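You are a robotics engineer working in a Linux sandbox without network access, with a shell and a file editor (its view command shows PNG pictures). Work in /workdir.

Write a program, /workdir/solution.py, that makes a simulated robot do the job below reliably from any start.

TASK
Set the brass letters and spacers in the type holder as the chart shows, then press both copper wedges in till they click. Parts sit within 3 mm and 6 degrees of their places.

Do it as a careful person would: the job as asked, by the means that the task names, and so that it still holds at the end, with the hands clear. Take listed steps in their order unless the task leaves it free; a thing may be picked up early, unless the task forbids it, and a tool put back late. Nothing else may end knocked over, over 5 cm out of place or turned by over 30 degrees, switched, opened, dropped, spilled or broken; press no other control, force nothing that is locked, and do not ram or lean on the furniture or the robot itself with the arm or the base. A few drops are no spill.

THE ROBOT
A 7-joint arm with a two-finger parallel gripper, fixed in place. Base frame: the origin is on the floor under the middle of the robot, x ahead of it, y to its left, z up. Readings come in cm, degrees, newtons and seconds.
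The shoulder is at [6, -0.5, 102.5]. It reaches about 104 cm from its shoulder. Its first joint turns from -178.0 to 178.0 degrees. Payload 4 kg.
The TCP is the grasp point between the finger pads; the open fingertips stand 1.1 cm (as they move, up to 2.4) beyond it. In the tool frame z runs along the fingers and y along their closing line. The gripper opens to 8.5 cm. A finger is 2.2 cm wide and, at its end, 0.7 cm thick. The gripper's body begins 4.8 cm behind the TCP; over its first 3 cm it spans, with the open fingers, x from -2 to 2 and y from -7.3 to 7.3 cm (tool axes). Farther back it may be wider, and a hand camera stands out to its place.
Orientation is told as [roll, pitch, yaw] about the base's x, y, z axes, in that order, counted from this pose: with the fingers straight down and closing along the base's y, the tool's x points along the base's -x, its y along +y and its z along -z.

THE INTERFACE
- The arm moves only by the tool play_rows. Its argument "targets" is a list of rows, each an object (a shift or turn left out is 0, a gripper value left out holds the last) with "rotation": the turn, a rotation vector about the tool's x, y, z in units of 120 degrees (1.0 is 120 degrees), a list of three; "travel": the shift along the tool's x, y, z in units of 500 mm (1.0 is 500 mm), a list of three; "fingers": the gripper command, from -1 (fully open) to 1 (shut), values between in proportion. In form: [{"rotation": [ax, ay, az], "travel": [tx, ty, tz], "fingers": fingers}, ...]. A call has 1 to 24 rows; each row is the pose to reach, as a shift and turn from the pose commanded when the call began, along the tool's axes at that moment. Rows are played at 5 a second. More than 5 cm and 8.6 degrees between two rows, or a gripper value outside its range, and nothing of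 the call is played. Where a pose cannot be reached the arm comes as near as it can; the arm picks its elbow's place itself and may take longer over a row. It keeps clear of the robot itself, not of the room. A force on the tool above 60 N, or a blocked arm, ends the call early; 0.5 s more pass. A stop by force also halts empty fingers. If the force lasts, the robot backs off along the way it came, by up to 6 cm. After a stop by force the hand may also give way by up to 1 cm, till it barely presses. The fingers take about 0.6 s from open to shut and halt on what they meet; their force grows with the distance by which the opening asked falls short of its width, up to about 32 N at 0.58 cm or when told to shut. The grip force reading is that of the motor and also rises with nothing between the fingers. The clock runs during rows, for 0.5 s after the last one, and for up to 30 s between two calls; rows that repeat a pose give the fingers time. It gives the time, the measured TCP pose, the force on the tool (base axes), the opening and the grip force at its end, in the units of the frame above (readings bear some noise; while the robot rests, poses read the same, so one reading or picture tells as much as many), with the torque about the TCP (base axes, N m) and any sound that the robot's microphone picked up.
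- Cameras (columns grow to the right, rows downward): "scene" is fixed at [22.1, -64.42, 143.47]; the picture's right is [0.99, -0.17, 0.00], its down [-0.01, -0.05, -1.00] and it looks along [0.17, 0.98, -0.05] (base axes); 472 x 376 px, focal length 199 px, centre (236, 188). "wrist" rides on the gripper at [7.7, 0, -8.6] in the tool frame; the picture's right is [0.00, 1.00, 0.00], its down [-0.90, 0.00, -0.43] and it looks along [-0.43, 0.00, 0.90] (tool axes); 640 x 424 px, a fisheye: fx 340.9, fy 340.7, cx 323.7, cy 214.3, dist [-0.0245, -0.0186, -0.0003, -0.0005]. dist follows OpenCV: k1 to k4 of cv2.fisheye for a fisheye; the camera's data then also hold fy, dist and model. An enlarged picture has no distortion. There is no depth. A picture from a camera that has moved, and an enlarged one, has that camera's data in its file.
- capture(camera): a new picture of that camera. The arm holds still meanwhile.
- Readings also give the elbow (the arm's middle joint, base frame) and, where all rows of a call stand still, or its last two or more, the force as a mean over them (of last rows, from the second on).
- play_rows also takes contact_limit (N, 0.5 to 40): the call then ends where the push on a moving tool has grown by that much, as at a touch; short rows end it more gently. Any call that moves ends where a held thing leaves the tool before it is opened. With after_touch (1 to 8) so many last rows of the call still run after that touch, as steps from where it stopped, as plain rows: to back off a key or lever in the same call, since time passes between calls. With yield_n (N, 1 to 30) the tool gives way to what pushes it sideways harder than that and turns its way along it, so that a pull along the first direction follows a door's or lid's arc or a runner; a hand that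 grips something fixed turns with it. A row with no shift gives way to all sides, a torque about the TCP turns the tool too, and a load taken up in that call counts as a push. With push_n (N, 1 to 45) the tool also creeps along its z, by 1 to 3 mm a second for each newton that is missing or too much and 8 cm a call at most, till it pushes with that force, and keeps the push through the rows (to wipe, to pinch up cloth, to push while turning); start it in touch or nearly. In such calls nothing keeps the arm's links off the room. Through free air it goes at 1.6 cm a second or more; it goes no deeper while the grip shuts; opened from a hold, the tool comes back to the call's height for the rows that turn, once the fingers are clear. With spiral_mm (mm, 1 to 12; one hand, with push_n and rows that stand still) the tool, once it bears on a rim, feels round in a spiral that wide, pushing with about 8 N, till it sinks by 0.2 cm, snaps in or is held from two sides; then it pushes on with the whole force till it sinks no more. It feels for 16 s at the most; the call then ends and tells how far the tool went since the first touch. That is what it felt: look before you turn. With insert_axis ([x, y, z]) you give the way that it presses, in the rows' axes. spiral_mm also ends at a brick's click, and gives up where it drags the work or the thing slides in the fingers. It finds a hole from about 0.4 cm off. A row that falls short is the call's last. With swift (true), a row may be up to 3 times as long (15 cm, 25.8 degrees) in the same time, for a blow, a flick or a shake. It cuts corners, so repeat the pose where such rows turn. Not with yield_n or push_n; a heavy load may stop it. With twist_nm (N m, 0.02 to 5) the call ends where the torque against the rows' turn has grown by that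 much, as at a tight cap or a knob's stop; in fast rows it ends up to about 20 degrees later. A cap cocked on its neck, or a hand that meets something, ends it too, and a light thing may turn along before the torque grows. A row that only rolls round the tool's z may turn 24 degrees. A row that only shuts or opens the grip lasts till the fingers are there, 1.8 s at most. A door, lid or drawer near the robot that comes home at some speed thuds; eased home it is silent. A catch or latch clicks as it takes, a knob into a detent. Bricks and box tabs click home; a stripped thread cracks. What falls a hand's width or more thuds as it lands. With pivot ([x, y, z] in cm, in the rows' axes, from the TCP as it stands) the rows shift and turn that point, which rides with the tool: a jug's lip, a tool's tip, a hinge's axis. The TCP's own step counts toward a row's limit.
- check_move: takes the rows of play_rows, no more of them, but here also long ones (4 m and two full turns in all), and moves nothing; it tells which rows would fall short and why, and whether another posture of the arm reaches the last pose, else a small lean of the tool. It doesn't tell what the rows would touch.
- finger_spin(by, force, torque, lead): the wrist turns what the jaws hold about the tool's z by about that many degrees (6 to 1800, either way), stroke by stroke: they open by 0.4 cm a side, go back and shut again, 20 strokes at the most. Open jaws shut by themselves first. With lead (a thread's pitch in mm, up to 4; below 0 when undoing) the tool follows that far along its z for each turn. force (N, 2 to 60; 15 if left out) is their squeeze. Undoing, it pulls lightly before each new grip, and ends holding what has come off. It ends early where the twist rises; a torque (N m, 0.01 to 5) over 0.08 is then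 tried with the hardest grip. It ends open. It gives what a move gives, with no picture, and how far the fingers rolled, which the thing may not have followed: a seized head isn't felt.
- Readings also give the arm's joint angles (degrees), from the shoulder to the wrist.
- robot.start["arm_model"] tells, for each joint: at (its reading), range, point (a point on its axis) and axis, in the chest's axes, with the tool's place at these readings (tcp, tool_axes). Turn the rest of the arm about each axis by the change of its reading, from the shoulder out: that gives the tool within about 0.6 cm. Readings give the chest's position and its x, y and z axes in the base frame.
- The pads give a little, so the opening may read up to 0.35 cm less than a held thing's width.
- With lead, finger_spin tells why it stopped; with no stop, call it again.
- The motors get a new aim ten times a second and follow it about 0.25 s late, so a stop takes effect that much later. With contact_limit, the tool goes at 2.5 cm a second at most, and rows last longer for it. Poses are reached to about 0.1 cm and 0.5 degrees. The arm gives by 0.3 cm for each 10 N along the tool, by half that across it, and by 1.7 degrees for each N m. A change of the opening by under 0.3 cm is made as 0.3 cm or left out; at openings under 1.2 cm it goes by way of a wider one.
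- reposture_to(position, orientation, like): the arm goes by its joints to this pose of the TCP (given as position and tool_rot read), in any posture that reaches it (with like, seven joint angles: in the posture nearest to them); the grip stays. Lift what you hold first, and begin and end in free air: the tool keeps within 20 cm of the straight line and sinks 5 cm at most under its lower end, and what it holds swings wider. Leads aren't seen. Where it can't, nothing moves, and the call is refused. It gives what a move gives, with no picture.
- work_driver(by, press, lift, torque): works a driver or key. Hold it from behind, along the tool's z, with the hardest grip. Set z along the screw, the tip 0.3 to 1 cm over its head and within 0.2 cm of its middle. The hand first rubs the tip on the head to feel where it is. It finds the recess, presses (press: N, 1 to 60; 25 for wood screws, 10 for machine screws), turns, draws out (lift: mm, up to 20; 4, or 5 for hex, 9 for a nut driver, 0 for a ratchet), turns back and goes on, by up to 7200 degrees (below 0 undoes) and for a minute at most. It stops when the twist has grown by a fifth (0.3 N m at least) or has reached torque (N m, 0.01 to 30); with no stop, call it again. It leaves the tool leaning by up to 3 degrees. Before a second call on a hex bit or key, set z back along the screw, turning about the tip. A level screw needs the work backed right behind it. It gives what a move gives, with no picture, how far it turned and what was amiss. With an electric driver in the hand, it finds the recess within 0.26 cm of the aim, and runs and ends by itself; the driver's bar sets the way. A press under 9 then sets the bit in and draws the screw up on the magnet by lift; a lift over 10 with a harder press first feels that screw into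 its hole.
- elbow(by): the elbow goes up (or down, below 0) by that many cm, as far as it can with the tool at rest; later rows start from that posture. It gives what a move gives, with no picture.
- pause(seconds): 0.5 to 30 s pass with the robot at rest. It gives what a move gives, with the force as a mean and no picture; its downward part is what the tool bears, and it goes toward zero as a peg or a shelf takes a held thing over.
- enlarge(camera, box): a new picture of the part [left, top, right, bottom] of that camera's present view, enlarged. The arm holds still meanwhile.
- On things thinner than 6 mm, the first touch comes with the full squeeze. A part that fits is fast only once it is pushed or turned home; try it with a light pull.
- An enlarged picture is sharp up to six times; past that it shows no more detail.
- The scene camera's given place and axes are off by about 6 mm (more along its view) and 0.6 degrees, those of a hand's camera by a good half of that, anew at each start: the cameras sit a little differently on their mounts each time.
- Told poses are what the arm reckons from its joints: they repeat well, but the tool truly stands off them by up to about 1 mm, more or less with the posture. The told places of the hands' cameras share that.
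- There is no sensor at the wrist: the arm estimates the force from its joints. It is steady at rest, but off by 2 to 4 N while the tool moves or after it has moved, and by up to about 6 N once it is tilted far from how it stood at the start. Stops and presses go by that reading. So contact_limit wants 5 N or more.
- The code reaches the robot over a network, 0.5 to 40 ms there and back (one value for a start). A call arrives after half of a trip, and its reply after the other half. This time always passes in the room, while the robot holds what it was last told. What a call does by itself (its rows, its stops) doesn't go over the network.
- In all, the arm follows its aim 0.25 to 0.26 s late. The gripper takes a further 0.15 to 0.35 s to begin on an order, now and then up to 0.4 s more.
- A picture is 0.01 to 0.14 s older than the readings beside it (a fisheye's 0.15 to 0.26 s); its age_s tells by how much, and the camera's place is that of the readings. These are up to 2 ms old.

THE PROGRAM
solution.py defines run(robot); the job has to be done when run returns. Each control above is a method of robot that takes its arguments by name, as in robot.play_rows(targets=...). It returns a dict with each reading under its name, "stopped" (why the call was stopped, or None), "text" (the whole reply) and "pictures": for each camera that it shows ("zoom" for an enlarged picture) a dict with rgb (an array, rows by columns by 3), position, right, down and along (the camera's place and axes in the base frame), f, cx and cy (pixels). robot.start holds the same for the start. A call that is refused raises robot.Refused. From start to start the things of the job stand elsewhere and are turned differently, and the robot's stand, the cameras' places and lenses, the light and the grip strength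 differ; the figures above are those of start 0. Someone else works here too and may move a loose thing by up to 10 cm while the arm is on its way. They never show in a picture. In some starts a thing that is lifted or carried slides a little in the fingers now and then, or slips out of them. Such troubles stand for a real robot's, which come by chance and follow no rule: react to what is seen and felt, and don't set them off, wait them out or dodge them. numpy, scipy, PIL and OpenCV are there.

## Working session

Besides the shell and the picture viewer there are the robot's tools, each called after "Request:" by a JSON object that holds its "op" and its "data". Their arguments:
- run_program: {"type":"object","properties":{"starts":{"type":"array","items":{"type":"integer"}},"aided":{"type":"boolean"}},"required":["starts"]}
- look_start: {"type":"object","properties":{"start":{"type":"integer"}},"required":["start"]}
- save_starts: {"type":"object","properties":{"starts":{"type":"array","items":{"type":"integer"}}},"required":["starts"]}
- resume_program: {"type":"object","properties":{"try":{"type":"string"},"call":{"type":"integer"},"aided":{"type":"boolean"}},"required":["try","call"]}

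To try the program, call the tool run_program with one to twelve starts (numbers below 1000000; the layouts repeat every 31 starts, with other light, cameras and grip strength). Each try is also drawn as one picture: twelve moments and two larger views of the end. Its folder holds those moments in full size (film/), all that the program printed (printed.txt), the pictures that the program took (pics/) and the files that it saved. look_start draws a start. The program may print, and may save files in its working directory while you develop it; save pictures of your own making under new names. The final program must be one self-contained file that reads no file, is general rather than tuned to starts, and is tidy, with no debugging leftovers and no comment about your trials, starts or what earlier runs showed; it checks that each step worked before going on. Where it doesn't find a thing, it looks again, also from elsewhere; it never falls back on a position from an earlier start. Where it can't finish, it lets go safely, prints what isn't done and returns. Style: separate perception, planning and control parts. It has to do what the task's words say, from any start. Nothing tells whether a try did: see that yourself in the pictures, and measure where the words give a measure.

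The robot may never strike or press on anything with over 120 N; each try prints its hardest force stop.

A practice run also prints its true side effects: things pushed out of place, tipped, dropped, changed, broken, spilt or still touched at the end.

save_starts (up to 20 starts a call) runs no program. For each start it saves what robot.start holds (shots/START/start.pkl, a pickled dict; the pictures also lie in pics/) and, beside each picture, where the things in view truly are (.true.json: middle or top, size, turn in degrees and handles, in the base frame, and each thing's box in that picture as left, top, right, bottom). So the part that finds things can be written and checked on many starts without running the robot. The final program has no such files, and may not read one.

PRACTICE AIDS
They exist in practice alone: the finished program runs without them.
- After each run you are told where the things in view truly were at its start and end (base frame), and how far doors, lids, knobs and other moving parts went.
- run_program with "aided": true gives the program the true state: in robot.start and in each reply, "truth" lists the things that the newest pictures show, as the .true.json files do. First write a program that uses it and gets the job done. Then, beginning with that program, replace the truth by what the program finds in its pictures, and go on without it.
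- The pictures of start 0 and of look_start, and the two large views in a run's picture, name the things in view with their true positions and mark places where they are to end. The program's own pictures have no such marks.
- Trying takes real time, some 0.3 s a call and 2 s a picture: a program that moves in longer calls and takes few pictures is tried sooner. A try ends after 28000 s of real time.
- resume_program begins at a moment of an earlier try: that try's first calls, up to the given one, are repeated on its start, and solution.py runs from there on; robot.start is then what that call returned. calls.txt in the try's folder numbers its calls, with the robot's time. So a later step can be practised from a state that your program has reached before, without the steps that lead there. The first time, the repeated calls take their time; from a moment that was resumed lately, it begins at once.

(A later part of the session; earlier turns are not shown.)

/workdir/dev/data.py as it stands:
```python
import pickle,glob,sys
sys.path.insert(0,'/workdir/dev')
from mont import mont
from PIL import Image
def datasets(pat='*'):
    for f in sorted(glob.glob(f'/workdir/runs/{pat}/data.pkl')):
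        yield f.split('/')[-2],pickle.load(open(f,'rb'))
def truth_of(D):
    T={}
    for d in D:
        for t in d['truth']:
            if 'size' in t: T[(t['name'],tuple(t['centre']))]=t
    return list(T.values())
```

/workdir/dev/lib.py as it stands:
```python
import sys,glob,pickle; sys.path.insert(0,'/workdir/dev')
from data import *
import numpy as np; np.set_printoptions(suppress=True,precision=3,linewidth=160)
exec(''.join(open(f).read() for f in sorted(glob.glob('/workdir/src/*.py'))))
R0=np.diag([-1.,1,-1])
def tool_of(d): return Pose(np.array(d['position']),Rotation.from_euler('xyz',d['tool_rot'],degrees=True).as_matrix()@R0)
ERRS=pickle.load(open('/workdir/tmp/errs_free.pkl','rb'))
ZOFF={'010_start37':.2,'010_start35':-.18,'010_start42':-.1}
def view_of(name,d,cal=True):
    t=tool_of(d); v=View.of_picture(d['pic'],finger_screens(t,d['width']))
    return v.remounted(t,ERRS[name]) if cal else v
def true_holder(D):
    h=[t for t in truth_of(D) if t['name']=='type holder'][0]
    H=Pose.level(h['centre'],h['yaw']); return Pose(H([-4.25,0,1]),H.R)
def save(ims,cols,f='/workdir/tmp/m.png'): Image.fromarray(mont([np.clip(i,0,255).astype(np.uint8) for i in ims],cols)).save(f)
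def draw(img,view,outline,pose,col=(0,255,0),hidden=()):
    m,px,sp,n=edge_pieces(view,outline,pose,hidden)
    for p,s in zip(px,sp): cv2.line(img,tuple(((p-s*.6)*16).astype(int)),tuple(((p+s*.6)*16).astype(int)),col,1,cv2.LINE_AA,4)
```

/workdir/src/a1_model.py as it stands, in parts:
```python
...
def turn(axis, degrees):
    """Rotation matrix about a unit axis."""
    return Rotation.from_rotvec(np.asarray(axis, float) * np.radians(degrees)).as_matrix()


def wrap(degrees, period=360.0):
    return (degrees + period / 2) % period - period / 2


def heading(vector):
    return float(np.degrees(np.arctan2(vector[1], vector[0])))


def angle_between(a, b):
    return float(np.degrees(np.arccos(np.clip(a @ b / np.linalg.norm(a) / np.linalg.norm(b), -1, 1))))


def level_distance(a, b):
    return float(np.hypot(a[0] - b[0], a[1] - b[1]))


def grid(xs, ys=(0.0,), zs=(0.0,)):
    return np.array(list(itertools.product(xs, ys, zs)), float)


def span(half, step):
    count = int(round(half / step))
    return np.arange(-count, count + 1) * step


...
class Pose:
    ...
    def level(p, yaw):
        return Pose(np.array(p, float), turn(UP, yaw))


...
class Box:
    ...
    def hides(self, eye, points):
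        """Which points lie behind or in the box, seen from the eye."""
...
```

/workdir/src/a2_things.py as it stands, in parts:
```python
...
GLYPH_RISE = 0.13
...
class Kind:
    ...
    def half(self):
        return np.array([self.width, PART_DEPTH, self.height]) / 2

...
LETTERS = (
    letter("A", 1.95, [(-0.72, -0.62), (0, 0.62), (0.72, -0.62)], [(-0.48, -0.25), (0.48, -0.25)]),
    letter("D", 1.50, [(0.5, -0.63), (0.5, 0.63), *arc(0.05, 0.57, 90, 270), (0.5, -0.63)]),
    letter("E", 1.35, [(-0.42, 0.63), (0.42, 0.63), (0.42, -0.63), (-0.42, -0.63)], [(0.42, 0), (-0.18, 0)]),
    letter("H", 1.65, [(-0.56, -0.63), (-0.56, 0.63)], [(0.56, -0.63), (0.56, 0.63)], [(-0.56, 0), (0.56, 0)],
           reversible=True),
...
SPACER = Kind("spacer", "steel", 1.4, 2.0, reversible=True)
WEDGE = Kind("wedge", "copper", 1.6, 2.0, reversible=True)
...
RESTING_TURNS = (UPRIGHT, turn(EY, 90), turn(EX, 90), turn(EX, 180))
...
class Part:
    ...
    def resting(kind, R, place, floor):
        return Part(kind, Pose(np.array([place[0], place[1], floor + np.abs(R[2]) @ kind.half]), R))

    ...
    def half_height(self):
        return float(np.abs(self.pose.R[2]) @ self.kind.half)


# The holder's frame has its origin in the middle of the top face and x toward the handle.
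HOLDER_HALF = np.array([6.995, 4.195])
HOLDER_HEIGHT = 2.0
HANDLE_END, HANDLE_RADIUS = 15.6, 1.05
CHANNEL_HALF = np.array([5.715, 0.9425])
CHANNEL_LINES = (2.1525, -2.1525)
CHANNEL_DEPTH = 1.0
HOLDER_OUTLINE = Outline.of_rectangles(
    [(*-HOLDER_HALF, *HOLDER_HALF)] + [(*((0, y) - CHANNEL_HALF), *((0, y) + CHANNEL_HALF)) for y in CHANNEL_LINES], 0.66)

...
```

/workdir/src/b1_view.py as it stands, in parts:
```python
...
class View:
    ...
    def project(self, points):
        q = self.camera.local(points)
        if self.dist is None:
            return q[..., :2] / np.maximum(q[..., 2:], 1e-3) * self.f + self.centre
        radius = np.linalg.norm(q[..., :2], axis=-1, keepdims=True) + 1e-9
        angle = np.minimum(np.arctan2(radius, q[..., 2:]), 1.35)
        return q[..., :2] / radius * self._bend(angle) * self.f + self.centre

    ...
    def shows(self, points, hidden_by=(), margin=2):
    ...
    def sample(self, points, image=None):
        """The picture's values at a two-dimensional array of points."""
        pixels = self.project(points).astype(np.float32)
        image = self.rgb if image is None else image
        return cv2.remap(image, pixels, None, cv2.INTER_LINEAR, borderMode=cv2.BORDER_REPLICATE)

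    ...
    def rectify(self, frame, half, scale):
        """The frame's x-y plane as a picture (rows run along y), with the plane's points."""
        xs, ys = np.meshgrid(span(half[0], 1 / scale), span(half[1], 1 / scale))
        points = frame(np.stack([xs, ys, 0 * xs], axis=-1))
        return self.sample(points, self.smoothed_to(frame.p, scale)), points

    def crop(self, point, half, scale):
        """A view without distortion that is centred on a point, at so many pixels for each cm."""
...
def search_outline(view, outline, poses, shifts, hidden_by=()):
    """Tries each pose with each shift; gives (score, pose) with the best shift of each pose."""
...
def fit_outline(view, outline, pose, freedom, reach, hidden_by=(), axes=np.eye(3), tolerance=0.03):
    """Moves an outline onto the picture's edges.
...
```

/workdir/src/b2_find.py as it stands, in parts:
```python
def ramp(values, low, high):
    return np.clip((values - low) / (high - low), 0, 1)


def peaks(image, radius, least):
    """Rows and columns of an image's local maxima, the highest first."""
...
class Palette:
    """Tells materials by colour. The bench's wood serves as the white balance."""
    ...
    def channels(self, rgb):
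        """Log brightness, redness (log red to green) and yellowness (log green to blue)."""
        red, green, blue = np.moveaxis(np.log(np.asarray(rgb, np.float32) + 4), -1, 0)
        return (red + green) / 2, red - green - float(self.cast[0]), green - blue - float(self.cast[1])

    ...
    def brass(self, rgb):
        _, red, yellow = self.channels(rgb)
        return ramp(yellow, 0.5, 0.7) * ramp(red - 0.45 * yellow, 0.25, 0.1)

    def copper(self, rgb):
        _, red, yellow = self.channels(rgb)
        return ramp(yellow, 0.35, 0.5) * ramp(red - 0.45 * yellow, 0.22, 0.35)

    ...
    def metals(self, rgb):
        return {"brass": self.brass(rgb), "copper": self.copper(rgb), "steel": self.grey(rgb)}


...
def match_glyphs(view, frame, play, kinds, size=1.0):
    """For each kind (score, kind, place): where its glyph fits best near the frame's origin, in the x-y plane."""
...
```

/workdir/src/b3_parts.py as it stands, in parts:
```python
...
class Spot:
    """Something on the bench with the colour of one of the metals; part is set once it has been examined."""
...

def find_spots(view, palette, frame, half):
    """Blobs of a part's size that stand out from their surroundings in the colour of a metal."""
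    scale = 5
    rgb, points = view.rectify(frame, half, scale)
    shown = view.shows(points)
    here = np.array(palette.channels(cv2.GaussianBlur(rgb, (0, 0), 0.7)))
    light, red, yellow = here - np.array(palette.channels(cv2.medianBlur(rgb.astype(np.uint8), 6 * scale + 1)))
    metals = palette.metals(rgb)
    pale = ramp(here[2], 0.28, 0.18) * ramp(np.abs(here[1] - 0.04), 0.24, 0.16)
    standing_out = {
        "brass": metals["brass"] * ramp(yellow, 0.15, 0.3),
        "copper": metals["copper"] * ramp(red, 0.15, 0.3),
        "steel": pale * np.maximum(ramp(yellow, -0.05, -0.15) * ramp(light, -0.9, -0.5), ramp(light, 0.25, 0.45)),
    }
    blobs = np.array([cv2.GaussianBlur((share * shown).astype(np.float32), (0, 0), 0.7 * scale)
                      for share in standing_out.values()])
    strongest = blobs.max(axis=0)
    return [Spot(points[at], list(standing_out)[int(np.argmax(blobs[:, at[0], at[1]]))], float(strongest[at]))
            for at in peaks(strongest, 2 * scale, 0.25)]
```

View /workdir/tmp/m.png

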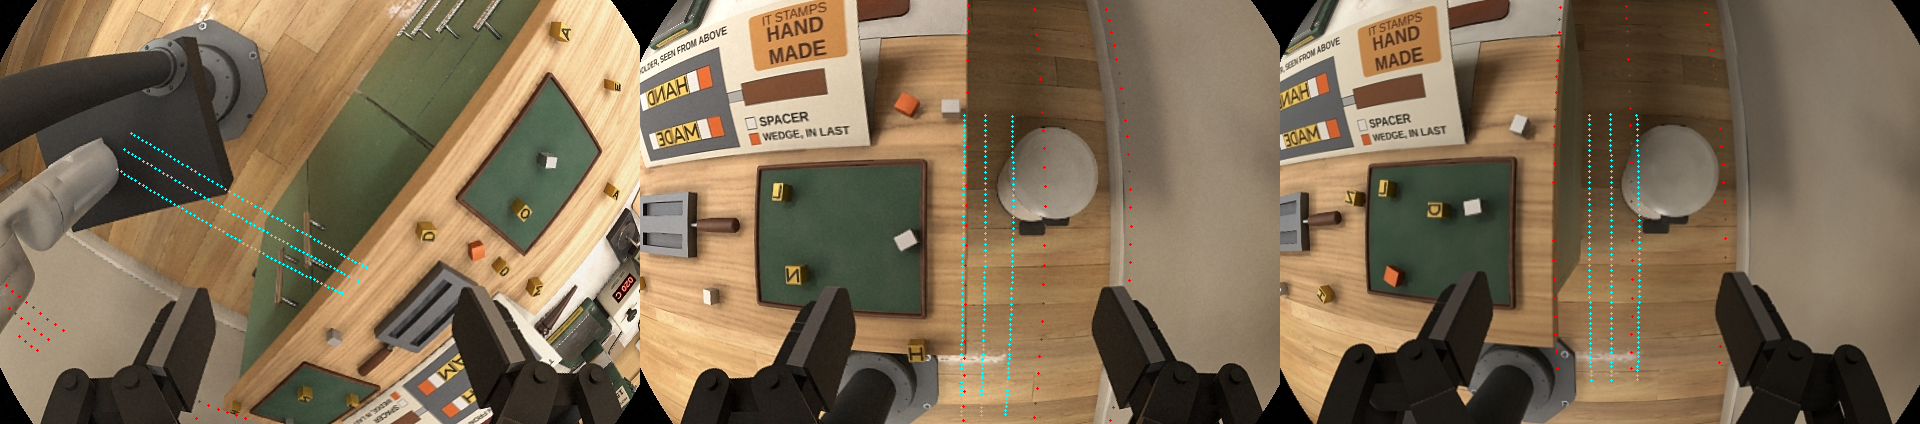

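```bash
cd /workdir && python - <<'E'
s=open('src/b3_parts.py').read()
i=s.index('def find_spots')
s=s[:i]+'''def find_spots(view, palette, frame, half, hidden_by, slab):
    """Blobs of a part's size that stand out from their surroundings in the colour of a metal.

    slab is the holder's body: its grey is no sign of steel, but something much lighter on it is.
    """
    scale = 5
    rgb, points = view.rectify(frame, half, scale)
    shown = view.shows(points, hidden_by)
    here = np.array(palette.channels(cv2.GaussianBlur(rgb, (0, 0), 0.7)))
    light, red, yellow = here - np.array(palette.channels(cv2.medianBlur(rgb.astype(np.uint8), 6 * scale + 1)))
    pale = ramp(here[2], 0.28, 0.18) * ramp(np.abs(here[1] - 0.04), 0.24, 0.16)
    on_slab = Box(slab.pose, slab.half + 0.6).hides(view.camera.p, points - 2 * UP)
    slab_light = np.median(here[0][on_slab & shown]) if np.any(on_slab & shown) else np.inf
    greyer = ramp(yellow, -0.05, -0.15) * ramp(light, -0.9, -0.5)
    standing_out = {
        "brass": palette.brass(rgb) * ramp(yellow, 0.15, 0.3),
        "copper": palette.copper(rgb) * ramp(red, 0.15, 0.3),
        "steel": pale * np.where(on_slab, ramp(here[0] - slab_light, 0.3, 0.45), np.maximum(greyer, ramp(light, 0.3, 0.5))),
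    }
    radius = np.linalg.norm(grid(span(3.2, 1 / scale), span(3.2, 1 / scale)), axis=1).reshape(33, 33)
    core, ring = np.exp(-(radius / 0.7) ** 2 / 2), (radius > 2.2) & (radius < 3.2)
    kernel = core / core.sum() - 1.3 * ring / ring.sum()
    blobs = np.array([cv2.filter2D((share * shown).astype(np.float32), -1, kernel) for share in standing_out.values()])
    strongest = blobs.max(axis=0)
    return [Spot(points[at], list(standing_out)[int(np.argmax(blobs[:, at[0], at[1]]))], float(strongest[at]))
            for at in peaks(strongest, 2 * scale, 0.2)]


LEVEL_FREEDOM = np.array([0.15, 0.15, 0.03, 0.5, 0.5, 3])


def face_share(view, palette, part):
    """How much of the part's upper face, as posed, has the colour of its metal."""
    axis = int(np.argmax(np.abs(part.pose.R[2])))
    points = grid(*[np.linspace(-0.85, 0.85, 7)] * 3) * part.kind.half
    points[:, axis] = part.kind.half[axis] * np.sign(part.pose.R[2, axis])
    points = part.pose(points)[None]
    shown = view.shows(points)
    return float(np.sum(palette.metals(view.sample(points))[part.kind.metal] * shown) / max(shown.sum(), 1))


def fit_part(view, part, hidden_by=(), freedom=LEVEL_FREEDOM):
    pose, quality = fit_outline(view, part.kind.outline, part.pose, freedom, 0.15, hidden_by)
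    return Part(part.kind, pose), quality


def find_letter(view, place, floor, play, kinds=LETTERS, yaws=range(0, 360, 6)):
    """The upright letter whose glyph fits best near a place, with the score of that fit."""
    view = view.crop(np.array([place[0], place[1], floor + 2]), 2.2 + 1.5 * play, 1.5 * GLYPH_SCALE)
    face = floor + LETTERS[0].height + GLYPH_RISE

    def best_of(place, yaws, play, kinds):
        return max(((*match_glyphs(view, Pose.level((*place[:2], face), yaw), np.full(2, play), kinds)[0], yaw)
                    for yaw in yaws), key=lambda entry: entry[0])

    _, kind, place, yaw = best_of(place, yaws, play, kinds)
    score, kind, place, yaw = best_of(place, yaw + span(4, 1), 0.15, kinds)
    return Part.resting(kind, turn(UP, yaw), place, floor), score


def find_block(view, palette, place, floor, play, kinds, rests, hidden_by=()):
    """The block whose edges fit best near a place, among some kinds and ways of resting."""
    coarse = view.crop(np.array([place[0], place[1], floor + 1]), 2.2 + play, 18)
    shifts, tried = grid(span(play, 0.07), span(play, 0.07)), []
    for kind, rest in itertools.product(kinds, rests):
        poses = [Part.resting(kind, turn(UP, yaw) @ rest, place, floor).pose for yaw in range(0, 180, 5)]
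        found = search_outline(coarse, kind.outline, poses, shifts, hidden_by)
        across = [entry for entry in found if abs(wrap(level_heading(entry[1]) - level_heading(found[0][1]), 180)) > 45]
        tried += [(score, Part(kind, pose)) for score, pose in found[:1] + across[:1]]
    fits = []
    for _, part in sorted(tried, key=lambda entry: -entry[0])[:6]:
        for way in (part, part.reversed()) if part.lying else (part,):
            fitted, quality = fit_part(view, way, hidden_by)
            fits.append((fitted, quality * ramp(face_share(view, palette, fitted), 0.2, 0.6)))
    return sorted(fits, key=lambda entry: -entry[1])
'''
open('src/b3_parts.py','w').write(s)
s=open('src/a2_things.py').read()
s=s.replace('''        return float(np.abs(self.pose.R[2]) @ self.kind.half)
''','''        return float(np.abs(self.pose.R[2]) @ self.kind.half)

    def reversed(self):
        """The same block with head and foot exchanged."""
        axis = EX if abs(self.pose.R[2, 0]) > 0.7 else EY
        return Part(self.kind, Pose(self.pose.p, self.pose.R @ turn(axis, 180)))


def level_heading(pose):
    """The heading of a resting part's x axis, or of its y axis where x points up."""
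    return heading(pose.R[:, int(abs(pose.R[2, 0]) > 0.7)])
''')
open('src/a2_things.py','w').write(s)
E
cat > tmp/t.py <<'E'
exec(open('dev/lib.py').read())
import time
rng=np.random.default_rng(0); L=[]; S=[]; W=[]; ims=[]; t0=time.time()
for name,D in datasets():
    pal=Palette(view_of(name,D[0],False)); T={(t['name'],tuple(t['centre'])):t for t in truth_of(D)}
    for d in D:
        if d['tag'][0] not in('far','near'): continue
        t=T[(d['tag'][1],tuple(d['tag'][2]))]; v=view_of(name,d); c=np.array(t['centre']); floor=t['foot_top_z'][0]+ZOFF.get(name,0)
        if not v.shows(c+grid((-1.2,1.2),(-1.2,1.2),(-1,1))).all() or t['size'][1]!=1.8: continue
        g=c+rng.uniform(-.5,.5,3); ang=angle_between(v.camera.p-c,UP)
        if 'letter' in t['name']:
            if len(L)>=int(sys.argv[1]): continue
            p,sc=find_letter(v,g,floor,0.9); p2,q=fit_part(v,p)
            other=find_letter(v,g,floor,0.9,[k for k in LETTERS if k is not p.kind])[1]
            L.append((p.kind.name.lower()==t['name'][7],sc,other,q,level_distance(p2.pose.p,c),level_distance(p2.pose.p,p.pose.p),abs(wrap(p2.pose.yaw-t['yaw'],180 if p.kind.reversible else 360)),ang,face_share(v,pal,p2)))
        else:
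            kind=SPACER if 'spacer' in t['name'] else WEDGE
            f=find_block(v,pal,g,floor,0.9,[kind],RESTING_TURNS[:3]); p,q=f[0]
            def same(a,b): return np.all(np.abs(np.diag(a.pose.R.T@b.pose.R))>.95)
            alt=max([x[1] for x in f if not same(x[0],p)]+[0])
            if t['tilt']==0: ok=p.upright and abs(wrap(p.pose.yaw-t['yaw'],180))<3; foot=0; rev=0
            else: foot=wrap(heading(-p.pose.R[:,2])-t['yaw']); ok=abs(p.pose.R[2,0])>.9 and abs(wrap(foot,180))<3; rev=max([x[1] for x in f if same(x[0],p) and x[0].pose.R[:,2]@p.pose.R[:,2]<0]+[0])
            (S if kind is SPACER else W).append((ok,q,alt,rev,abs(foot)<90,level_distance(p.pose.p,c),ang,face_share(v,pal,p)))
            if not ok or abs(foot)>90 or q<.5:
                im=v.rgb.copy(); draw(im,v,kind.outline,p.pose); px=v.project(p.pose.p).astype(int).clip(150,490); ims.append(im[px[1]-150:px[1]+150,px[0]-150:px[0]+150]); print(name,d['tag'][:2],np.round((S if kind is SPACER else W)[-1],2))
for n,A in(('letters ok score other q err shift yawerr ang share',L),('spacers ok q alt rev foot err ang share',S),('wedges',W)):
    A=np.array(A,float); print(n,len(A)); print(np.percentile(A,[0,5,50,95,100],axis=0).round(2)); print(A.mean(0).round(2))
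print(time.time()-t0)
if ims: save(ims[:24],6)
E
python tmp/t.py 200
```

```text
010_start31 ('near', 'spacer') [1.   0.91 0.58 0.9  0.   0.02 0.71 1.  ]
letters ok score other q err shift yawerr ang share 62
[[ 1.    0.83  0.43  0.78  0.    0.01  0.02 11.06  0.2 ]
 [ 1.    0.86  0.47  0.81  0.01  0.01  0.04 11.97  0.41]
 [ 1.    0.9   0.68  0.86  0.06  0.05  0.38 24.95  0.68]
 [ 1.    0.94  0.78  0.93  0.17  0.08  1.08 26.58  0.8 ]
 [ 1.    0.96  0.78  0.93  0.27  0.09  1.18 26.65  0.81]]
[ 1.    0.9   0.68  0.87  0.07  0.05  0.45 20.46  0.66]
spacers ok q alt rev foot err ang share 26
[[ 1.    0.81  0.58  0.    0.    0.02  0.71  0.93]
 [ 1.    0.85  0.6   0.    1.    0.03 12.11  0.96]
 [ 1.    0.88  0.68  0.    1.    0.07 24.88  1.  ]
 [ 1.    0.92  0.76  0.    1.    0.19 25.88  1.  ]
 [ 1.    0.93  0.78  0.9   1.    0.22 25.98  1.  ]]
[ 1.    0.88  0.68  0.03  0.96  0.09 20.95  1.  ]
wedges 24
[[ 1.    0.85  0.59  0.74  1.    0.02  0.18  0.99]
 [ 1.    0.86  0.61  0.74  1.    0.04  0.2   1.  ]
 [ 1.    0.92  0.69  0.89  1.    0.07  0.96  1.  ]
 [ 1.    0.93  0.76  0.91  1.    0.16 12.89  1.  ]
 [ 1.    0.93  0.76  0.92  1.    0.23 13.89  1.  ]]
[1.   0.91 0.69 0.85 1.   0.08 4.6  1.  ]
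25.522082328796387
```

```bash
cd /workdir && wc -l src/*.py dev/*.py && cat src/a1_model.py src/a2_things.py
```

```text
  152 src/a1_model.py
  199 src/a2_things.py
  205 src/b1_view.py
  200 src/b2_find.py
  105 src/b3_parts.py
   38 dev/base0.py
   56 dev/base1.py
   37 dev/collect.py
   13 dev/data.py
   33 dev/dims.py
   47 dev/dims2.py
   26 dev/dims3.py
   76 dev/exp_row.py
   20 dev/exp_touch.py
   35 dev/exp_wedge.py
   18 dev/lib.py
   14 dev/mont.py
   20 dev/util.py
 1294 total
"""Sets brass type, spacers and wedges in a type holder as its chart shows.

Lengths are in cm, angles in degrees, forces in N, all in the base frame unless a name says otherwise.
The file has five parts: models, perception, planning, control and the job itself.
"""
import itertools
from dataclasses import dataclass
from functools import cached_property, lru_cache

import cv2
import numpy as np
from scipy.optimize import least_squares
from scipy.spatial import ConvexHull
from scipy.spatial.transform import Rotation

# ======================================================================================
# Models: geometry of the things and of the hand
# ======================================================================================

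EX, EY, UP = np.eye(3)


def turn(axis, degrees):
    """Rotation matrix about a unit axis."""
    return Rotation.from_rotvec(np.asarray(axis, float) * np.radians(degrees)).as_matrix()


def wrap(degrees, period=360.0):
    return (degrees + period / 2) % period - period / 2


def heading(vector):
    return float(np.degrees(np.arctan2(vector[1], vector[0])))


def angle_between(a, b):
    return float(np.degrees(np.arccos(np.clip(a @ b / np.linalg.norm(a) / np.linalg.norm(b), -1, 1))))


def level_distance(a, b):
    return float(np.hypot(a[0] - b[0], a[1] - b[1]))


def grid(xs, ys=(0.0,), zs=(0.0,)):
    return np.array(list(itertools.product(xs, ys, zs)), float)


def span(half, step):
    count = int(round(half / step))
    return np.arange(-count, count + 1) * step


@dataclass(frozen=True, eq=False)
class Pose:
    p: np.ndarray
    R: np.ndarray

    def __call__(self, points):
        return np.asarray(points, float) @ self.R.T + self.p

    def __matmul__(self, other):
        return Pose(self(other.p), self.R @ other.R)

    def local(self, points):
        return (np.asarray(points, float) - self.p) @ self.R

    def inverse(self):
        return Pose(-self.p @ self.R, self.R.T)

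    def shifted(self, by):
        return Pose(self.p + by, self.R)

    def nudged(self, step):
        """Shifted by step[:3] and turned about its own origin by step[3:] (radians)."""
        return Pose(self.p + step[:3], Rotation.from_rotvec(step[3:]).as_matrix() @ self.R)

    @property
    def yaw(self):
        return heading(self.R[:, 0])

    @staticmethod
    def level(p, yaw):
        return Pose(np.array(p, float), turn(UP, yaw))


@dataclass(frozen=True, eq=False)
class Box:
    pose: Pose
    half: np.ndarray

    @staticmethod
    def between(low, high, frame):
        low, high = np.array(low, float), np.array(high, float)
        return Box(Pose(frame((low + high) / 2), frame.R), np.abs(high - low) / 2)

    def corners(self):
        return self.pose(grid((-1, 1), (-1, 1), (-1, 1)) * self.half)

    def distance(self, points):
        """Signed distance of points to the box."""
        out = np.abs(self.pose.local(points)) - self.half
        return np.linalg.norm(np.maximum(out, 0), axis=-1) + np.minimum(out.max(axis=-1), 0)

    def hides(self, eye, points):
        """Which points lie behind or in the box, seen from the eye."""
        start = self.pose.local(eye)
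        way = self.pose.local(points) - start
        way = np.where(np.abs(way) < 1e-9, 1e-9, way)
        near, far = (-self.half - start) / way, (self.half - start) / way
        enter, leave = np.minimum(near, far).max(axis=-1), np.maximum(near, far).min(axis=-1)
        return (enter < leave) & (enter < 1) & (leave > 0)


class Outline:
    """Straight edges of a thing, cut into short pieces that can be sought in a picture."""

    def __init__(self, edges, piece):
        """edges: (start, end, normal of one face, normal of the other face)."""
        rows = []
        for start, end, one, other in edges:
            length = np.linalg.norm(end - start)
            count = max(1, int(round(length / piece)))
            for at in (np.arange(count) + 0.5) / count:
                rows.append((start + (end - start) * at, (end - start) / count / 2, one, other))
        self.middle, self.reach, self.one, self.other = (np.array(column, float) for column in zip(*rows))
        self.sharp = np.sum(self.one * self.other, axis=1) < 0.3

    def seen(self, eye):
        """The pieces that show as edges from a point given in the thing's frame."""
        sight = eye - self.middle
        one, other = np.sum(sight * self.one, axis=1) > 0, np.sum(sight * self.other, axis=1) > 0
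        return (one != other) | (one & other & self.sharp)

    @staticmethod
    def of_solid(corners, piece):
        hull = ConvexHull(corners)
        edges = []
        for face, neighbours in enumerate(hull.neighbors):
            for other in neighbours[neighbours > face]:
                normals = hull.equations[[face, other], :3]
                if normals[0] @ normals[1] < 0.9999:
                    edges.append((*corners[np.intersect1d(hull.simplices[face], hull.simplices[other])], *normals))
        return Outline(edges, piece)

    @staticmethod
    def of_rectangles(rectangles, piece, z=0.0):
        """rectangles: (left, bottom, right, top) in a plane across z."""
        edges = []
        for left, bottom, right, top in rectangles:
            ring = np.array([(left, bottom, z), (right, bottom, z), (right, top, z), (left, top, z)], float)
            edges += [(ring[k - 1], ring[k], UP, np.zeros(3)) for k in range(4)]
        return Outline(edges, piece)


# A part's frame has its origin in the middle of the body, x along the row and z from foot to head.
PART_DEPTH = 1.8
CHAMFER = 0.08
GLYPH_RISE = 0.13
STROKE_WIDTH = 0.25
WEDGE_TAPER, WEDGE_TAPER_LENGTH = 0.15, 0.9


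@dataclass(frozen=True, eq=False)
class Kind:
    name: str
    metal: str
    width: float
    height: float
    strokes: tuple = ()
    reversible: bool = False

    @property
    def half(self):
        return np.array([self.width, PART_DEPTH, self.height]) / 2

    @cached_property
    def corners(self):
        x, y, z = self.half
        levels = [(x, y, z), (x, y, CHAMFER - z), (x - CHAMFER, y - CHAMFER, -z)]
        if self.name == "wedge":
            levels[1:] = [(x, y, WEDGE_TAPER_LENGTH - z), (x - WEDGE_TAPER, y, CHAMFER - z),
                          (x - WEDGE_TAPER - CHAMFER / 4, y - CHAMFER, -z)]
        return np.vstack([grid((-a, a), (-b, b), (c,)) for a, b, c in levels])

    @cached_property
    def outline(self):
        return Outline.of_solid(self.corners, 0.3)

    @cached_property
    def head_outline(self):
        x, y, z = self.half
        return Outline.of_rectangles([(-x, -y, x, y)], 0.3, z)

    @lru_cache
    def glyph(self, scale):
        """The head as a picture whose rows run along y: 1 on the strokes, 0 beside them."""
        xs, ys = np.meshgrid(span(self.width / 2 - 0.05, 1 / scale), span(PART_DEPTH / 2 - 0.05, 1 / scale))
        points, distance = np.stack([xs, ys], axis=-1), np.inf
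        for stroke in self.strokes:
            for start, end in zip(np.array(stroke)[:-1], np.array(stroke)[1:]):
                at = np.clip((points - start) @ (end - start) / np.sum((end - start) ** 2), 0, 1)
                distance = np.minimum(distance, np.linalg.norm(points - start - at[..., None] * (end - start), axis=-1))
        return np.clip((STROKE_WIDTH / 2 - distance) * scale / 1.5 + 0.5, 0, 1).astype(np.float32)


def arc(middle, radius, start, end):
    return [(middle + radius * np.cos(a), 0.63 * np.sin(a)) for a in np.radians(np.linspace(start, end, 17))]


def letter(name, width, *strokes, reversible=False):
    """Strokes are given as the type shows them from above: mirrored."""
    return Kind(name, "brass", width, 2.2, strokes, reversible)


LETTERS = (
    letter("A", 1.95, [(-0.72, -0.62), (0, 0.62), (0.72, -0.62)], [(-0.48, -0.25), (0.48, -0.25)]),
    letter("D", 1.50, [(0.5, -0.63), (0.5, 0.63), *arc(0.05, 0.57, 90, 270), (0.5, -0.63)]),
    letter("E", 1.35, [(-0.42, 0.63), (0.42, 0.63), (0.42, -0.63), (-0.42, -0.63)], [(0.42, 0), (-0.18, 0)]),
    letter("H", 1.65, [(-0.56, -0.63), (-0.56, 0.63)], [(0.56, -0.63), (0.56, 0.63)], [(-0.56, 0), (0.56, 0)],
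           reversible=True),
    letter("L", 1.25, [(0.36, 0.63), (0.36, -0.63), (-0.35, -0.63)]),
    letter("M", 2.10, [(-0.78, -0.63), (-0.78, 0.63), (0, -0.33), (0.78, 0.63), (0.78, -0.63)]),
    letter("N", 1.80, [(-0.63, 0.63), (-0.63, -0.63), (0.63, 0.63), (0.63, -0.63)], reversible=True),
    letter("O", 1.73, arc(0, 0.58, 0, 360), reversible=True),
)
SPACER = Kind("spacer", "steel", 1.4, 2.0, reversible=True)
WEDGE = Kind("wedge", "copper", 1.6, 2.0, reversible=True)
KINDS_OF = {"brass": LETTERS, "steel": (SPACER,), "copper": (WEDGE,)}

UPRIGHT = np.eye(3)
RESTING_TURNS = (UPRIGHT, turn(EY, 90), turn(EX, 90), turn(EX, 180))


@dataclass(frozen=True, eq=False)
class Part:
    kind: Kind
    pose: Pose

    @staticmethod
    def resting(kind, R, place, floor):
        return Part(kind, Pose(np.array([place[0], place[1], floor + np.abs(R[2]) @ kind.half]), R))

    @property
    def upright(self):
        return self.pose.R[2, 2] > 0.9

    @property
    def lying(self):
        return abs(self.pose.R[2, 2]) < 0.7

    @property
    def box(self):
        rise = UP * GLYPH_RISE * bool(self.kind.strokes)
        return Box.between(-self.kind.half, self.kind.half + rise, self.pose)

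    @property
    def half_height(self):
        return float(np.abs(self.pose.R[2]) @ self.kind.half)

    def reversed(self):
        """The same block with head and foot exchanged."""
        axis = EX if abs(self.pose.R[2, 0]) > 0.7 else EY
        return Part(self.kind, Pose(self.pose.p, self.pose.R @ turn(axis, 180)))


def level_heading(pose):
    """The heading of a resting part's x axis, or of its y axis where x points up."""
    return heading(pose.R[:, int(abs(pose.R[2, 0]) > 0.7)])


# The holder's frame has its origin in the middle of the top face and x toward the handle.
HOLDER_HALF = np.array([6.995, 4.195])
HOLDER_HEIGHT = 2.0
HANDLE_END, HANDLE_RADIUS = 15.6, 1.05
CHANNEL_HALF = np.array([5.715, 0.9425])
CHANNEL_LINES = (2.1525, -2.1525)
CHANNEL_DEPTH = 1.0
HOLDER_OUTLINE = Outline.of_rectangles(
    [(*-HOLDER_HALF, *HOLDER_HALF)] + [(*((0, y) - CHANNEL_HALF), *((0, y) + CHANNEL_HALF)) for y in CHANNEL_LINES], 0.66)


def holder_boxes(holder):
    body = Box.between((*-HOLDER_HALF, -HOLDER_HEIGHT), (*HOLDER_HALF, 0), holder)
    handle = Box.between((HOLDER_HALF[0], -HANDLE_RADIUS, -HOLDER_HEIGHT), (HANDLE_END, HANDLE_RADIUS, 0.05), holder)
    return [body, handle]


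@dataclass(frozen=True, eq=False)
class Slot:
    """A place in the holder: x is the part's middle once its row is pushed to the end away from the handle."""
    kind: Kind
    x: float
    y: float

    def part_at(self, holder, x=None, lift=0.0):
        middle = (self.x if x is None else x, self.y, self.kind.height / 2 - CHANNEL_DEPTH + lift)
        return Part(self.kind, Pose(holder(middle), holder.R))


# The chart's frame has its origin in the middle of the grey drawing of the holder and y up the sheet.
CHART_SCALE = 1.52
CHART_LEAN = 40.0
CHART_SHEET = (-13.1, -7.45, 27.3, 9.3)
CHART_OUTLINE = Outline.of_rectangles([(*-HOLDER_HALF * CHART_SCALE, *HOLDER_HALF * CHART_SCALE), CHART_SHEET], 1.5)

TRAY_HALF = np.array([10.0, 8.0])
TRAY_FLOOR, TRAY_RIM_HEIGHT, TRAY_RIM_WIDTH = 0.5, 0.9, 0.8

PAD_HALF_WIDTH = 1.1
FULL_OPENING = 8.5
CAMERA_PLACE, CAMERA_AXIS = np.array([7.7, 0.0, -8.6]), np.array([-0.4322, 0.0, 0.9018])


def tip_length(opening):
    """How far the fingertips stand beyond the TCP."""
    return float(np.interp(opening, (0, 1.8, 3, 5, 7, FULL_OPENING), (2.39, 2.42, 2.36, 2.09, 1.65, 1.1)))


def finger_blocks(opening):
    """The fingers as (low corner, high corner) in the tool's frame: pads, their backs and their links."""
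    inner, tip = opening / 2, tip_length(opening)
    shapes = ((PAD_HALF_WIDTH, 0.0, 0.75, 4.0, 0.0), (0.9, 0.6, 1.55, 5.5, 0.9), (2.0, 0.0, 3.3, 7.4, 4.2))
    return [(np.array([-x, side * (inner + near), tip - back]), np.array([x, side * (inner + far), tip - front]))
            for x, near, far, back, front in shapes for side in (-1, 1)]


BODY_BLOCKS = [
    (np.array([-2.0, -7.3, -7.8]), np.array([2.0, 7.3, -4.8])),
    (np.array([-4.0, -4.5, -15.0]), np.array([4.0, 4.5, -7.0])),
    (np.array([3.0, -2.2, -14.0]), np.array([10.3, 2.2, -6.8])),
    (np.array([-5.0, -5.0, -36.0]), np.array([7.0, 5.0, -15.0])),
]


@lru_cache
def hand_points(opening):
    """Points on the hand's surface in the tool's frame; they lie closest together on the fingers."""
    points = []
    for low, high in finger_blocks(opening) + BODY_BLOCKS:
        step = 0.55 if max(low[2], high[2]) > 0 else 1.6 if max(low[2], high[2]) > -10 else 3.0
        counts = np.ceil(np.abs(high - low) / step).astype(int)
        cells = grid(*(range(count + 1) for count in counts))
        points.append((low + cells / counts * (high - low))[np.any((cells == 0) | (cells == counts), axis=1)])
    return np.vstack(points)


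def finger_screens(tool, opening):
    """Boxes behind which the wrist camera sees nothing."""
    links = [(np.array([-2.0, side * opening / 2, -7.0]), np.array([2.0, side * 7.0, -3.0])) for side in (-1, 1)]
    palm = (np.array([-3.8, -4.0, -12.0]), np.array([3.8, 4.0, -5.6]))
    return [Box.between(low, high, tool) for low, high in [*finger_blocks(opening), *links, palm]]
```

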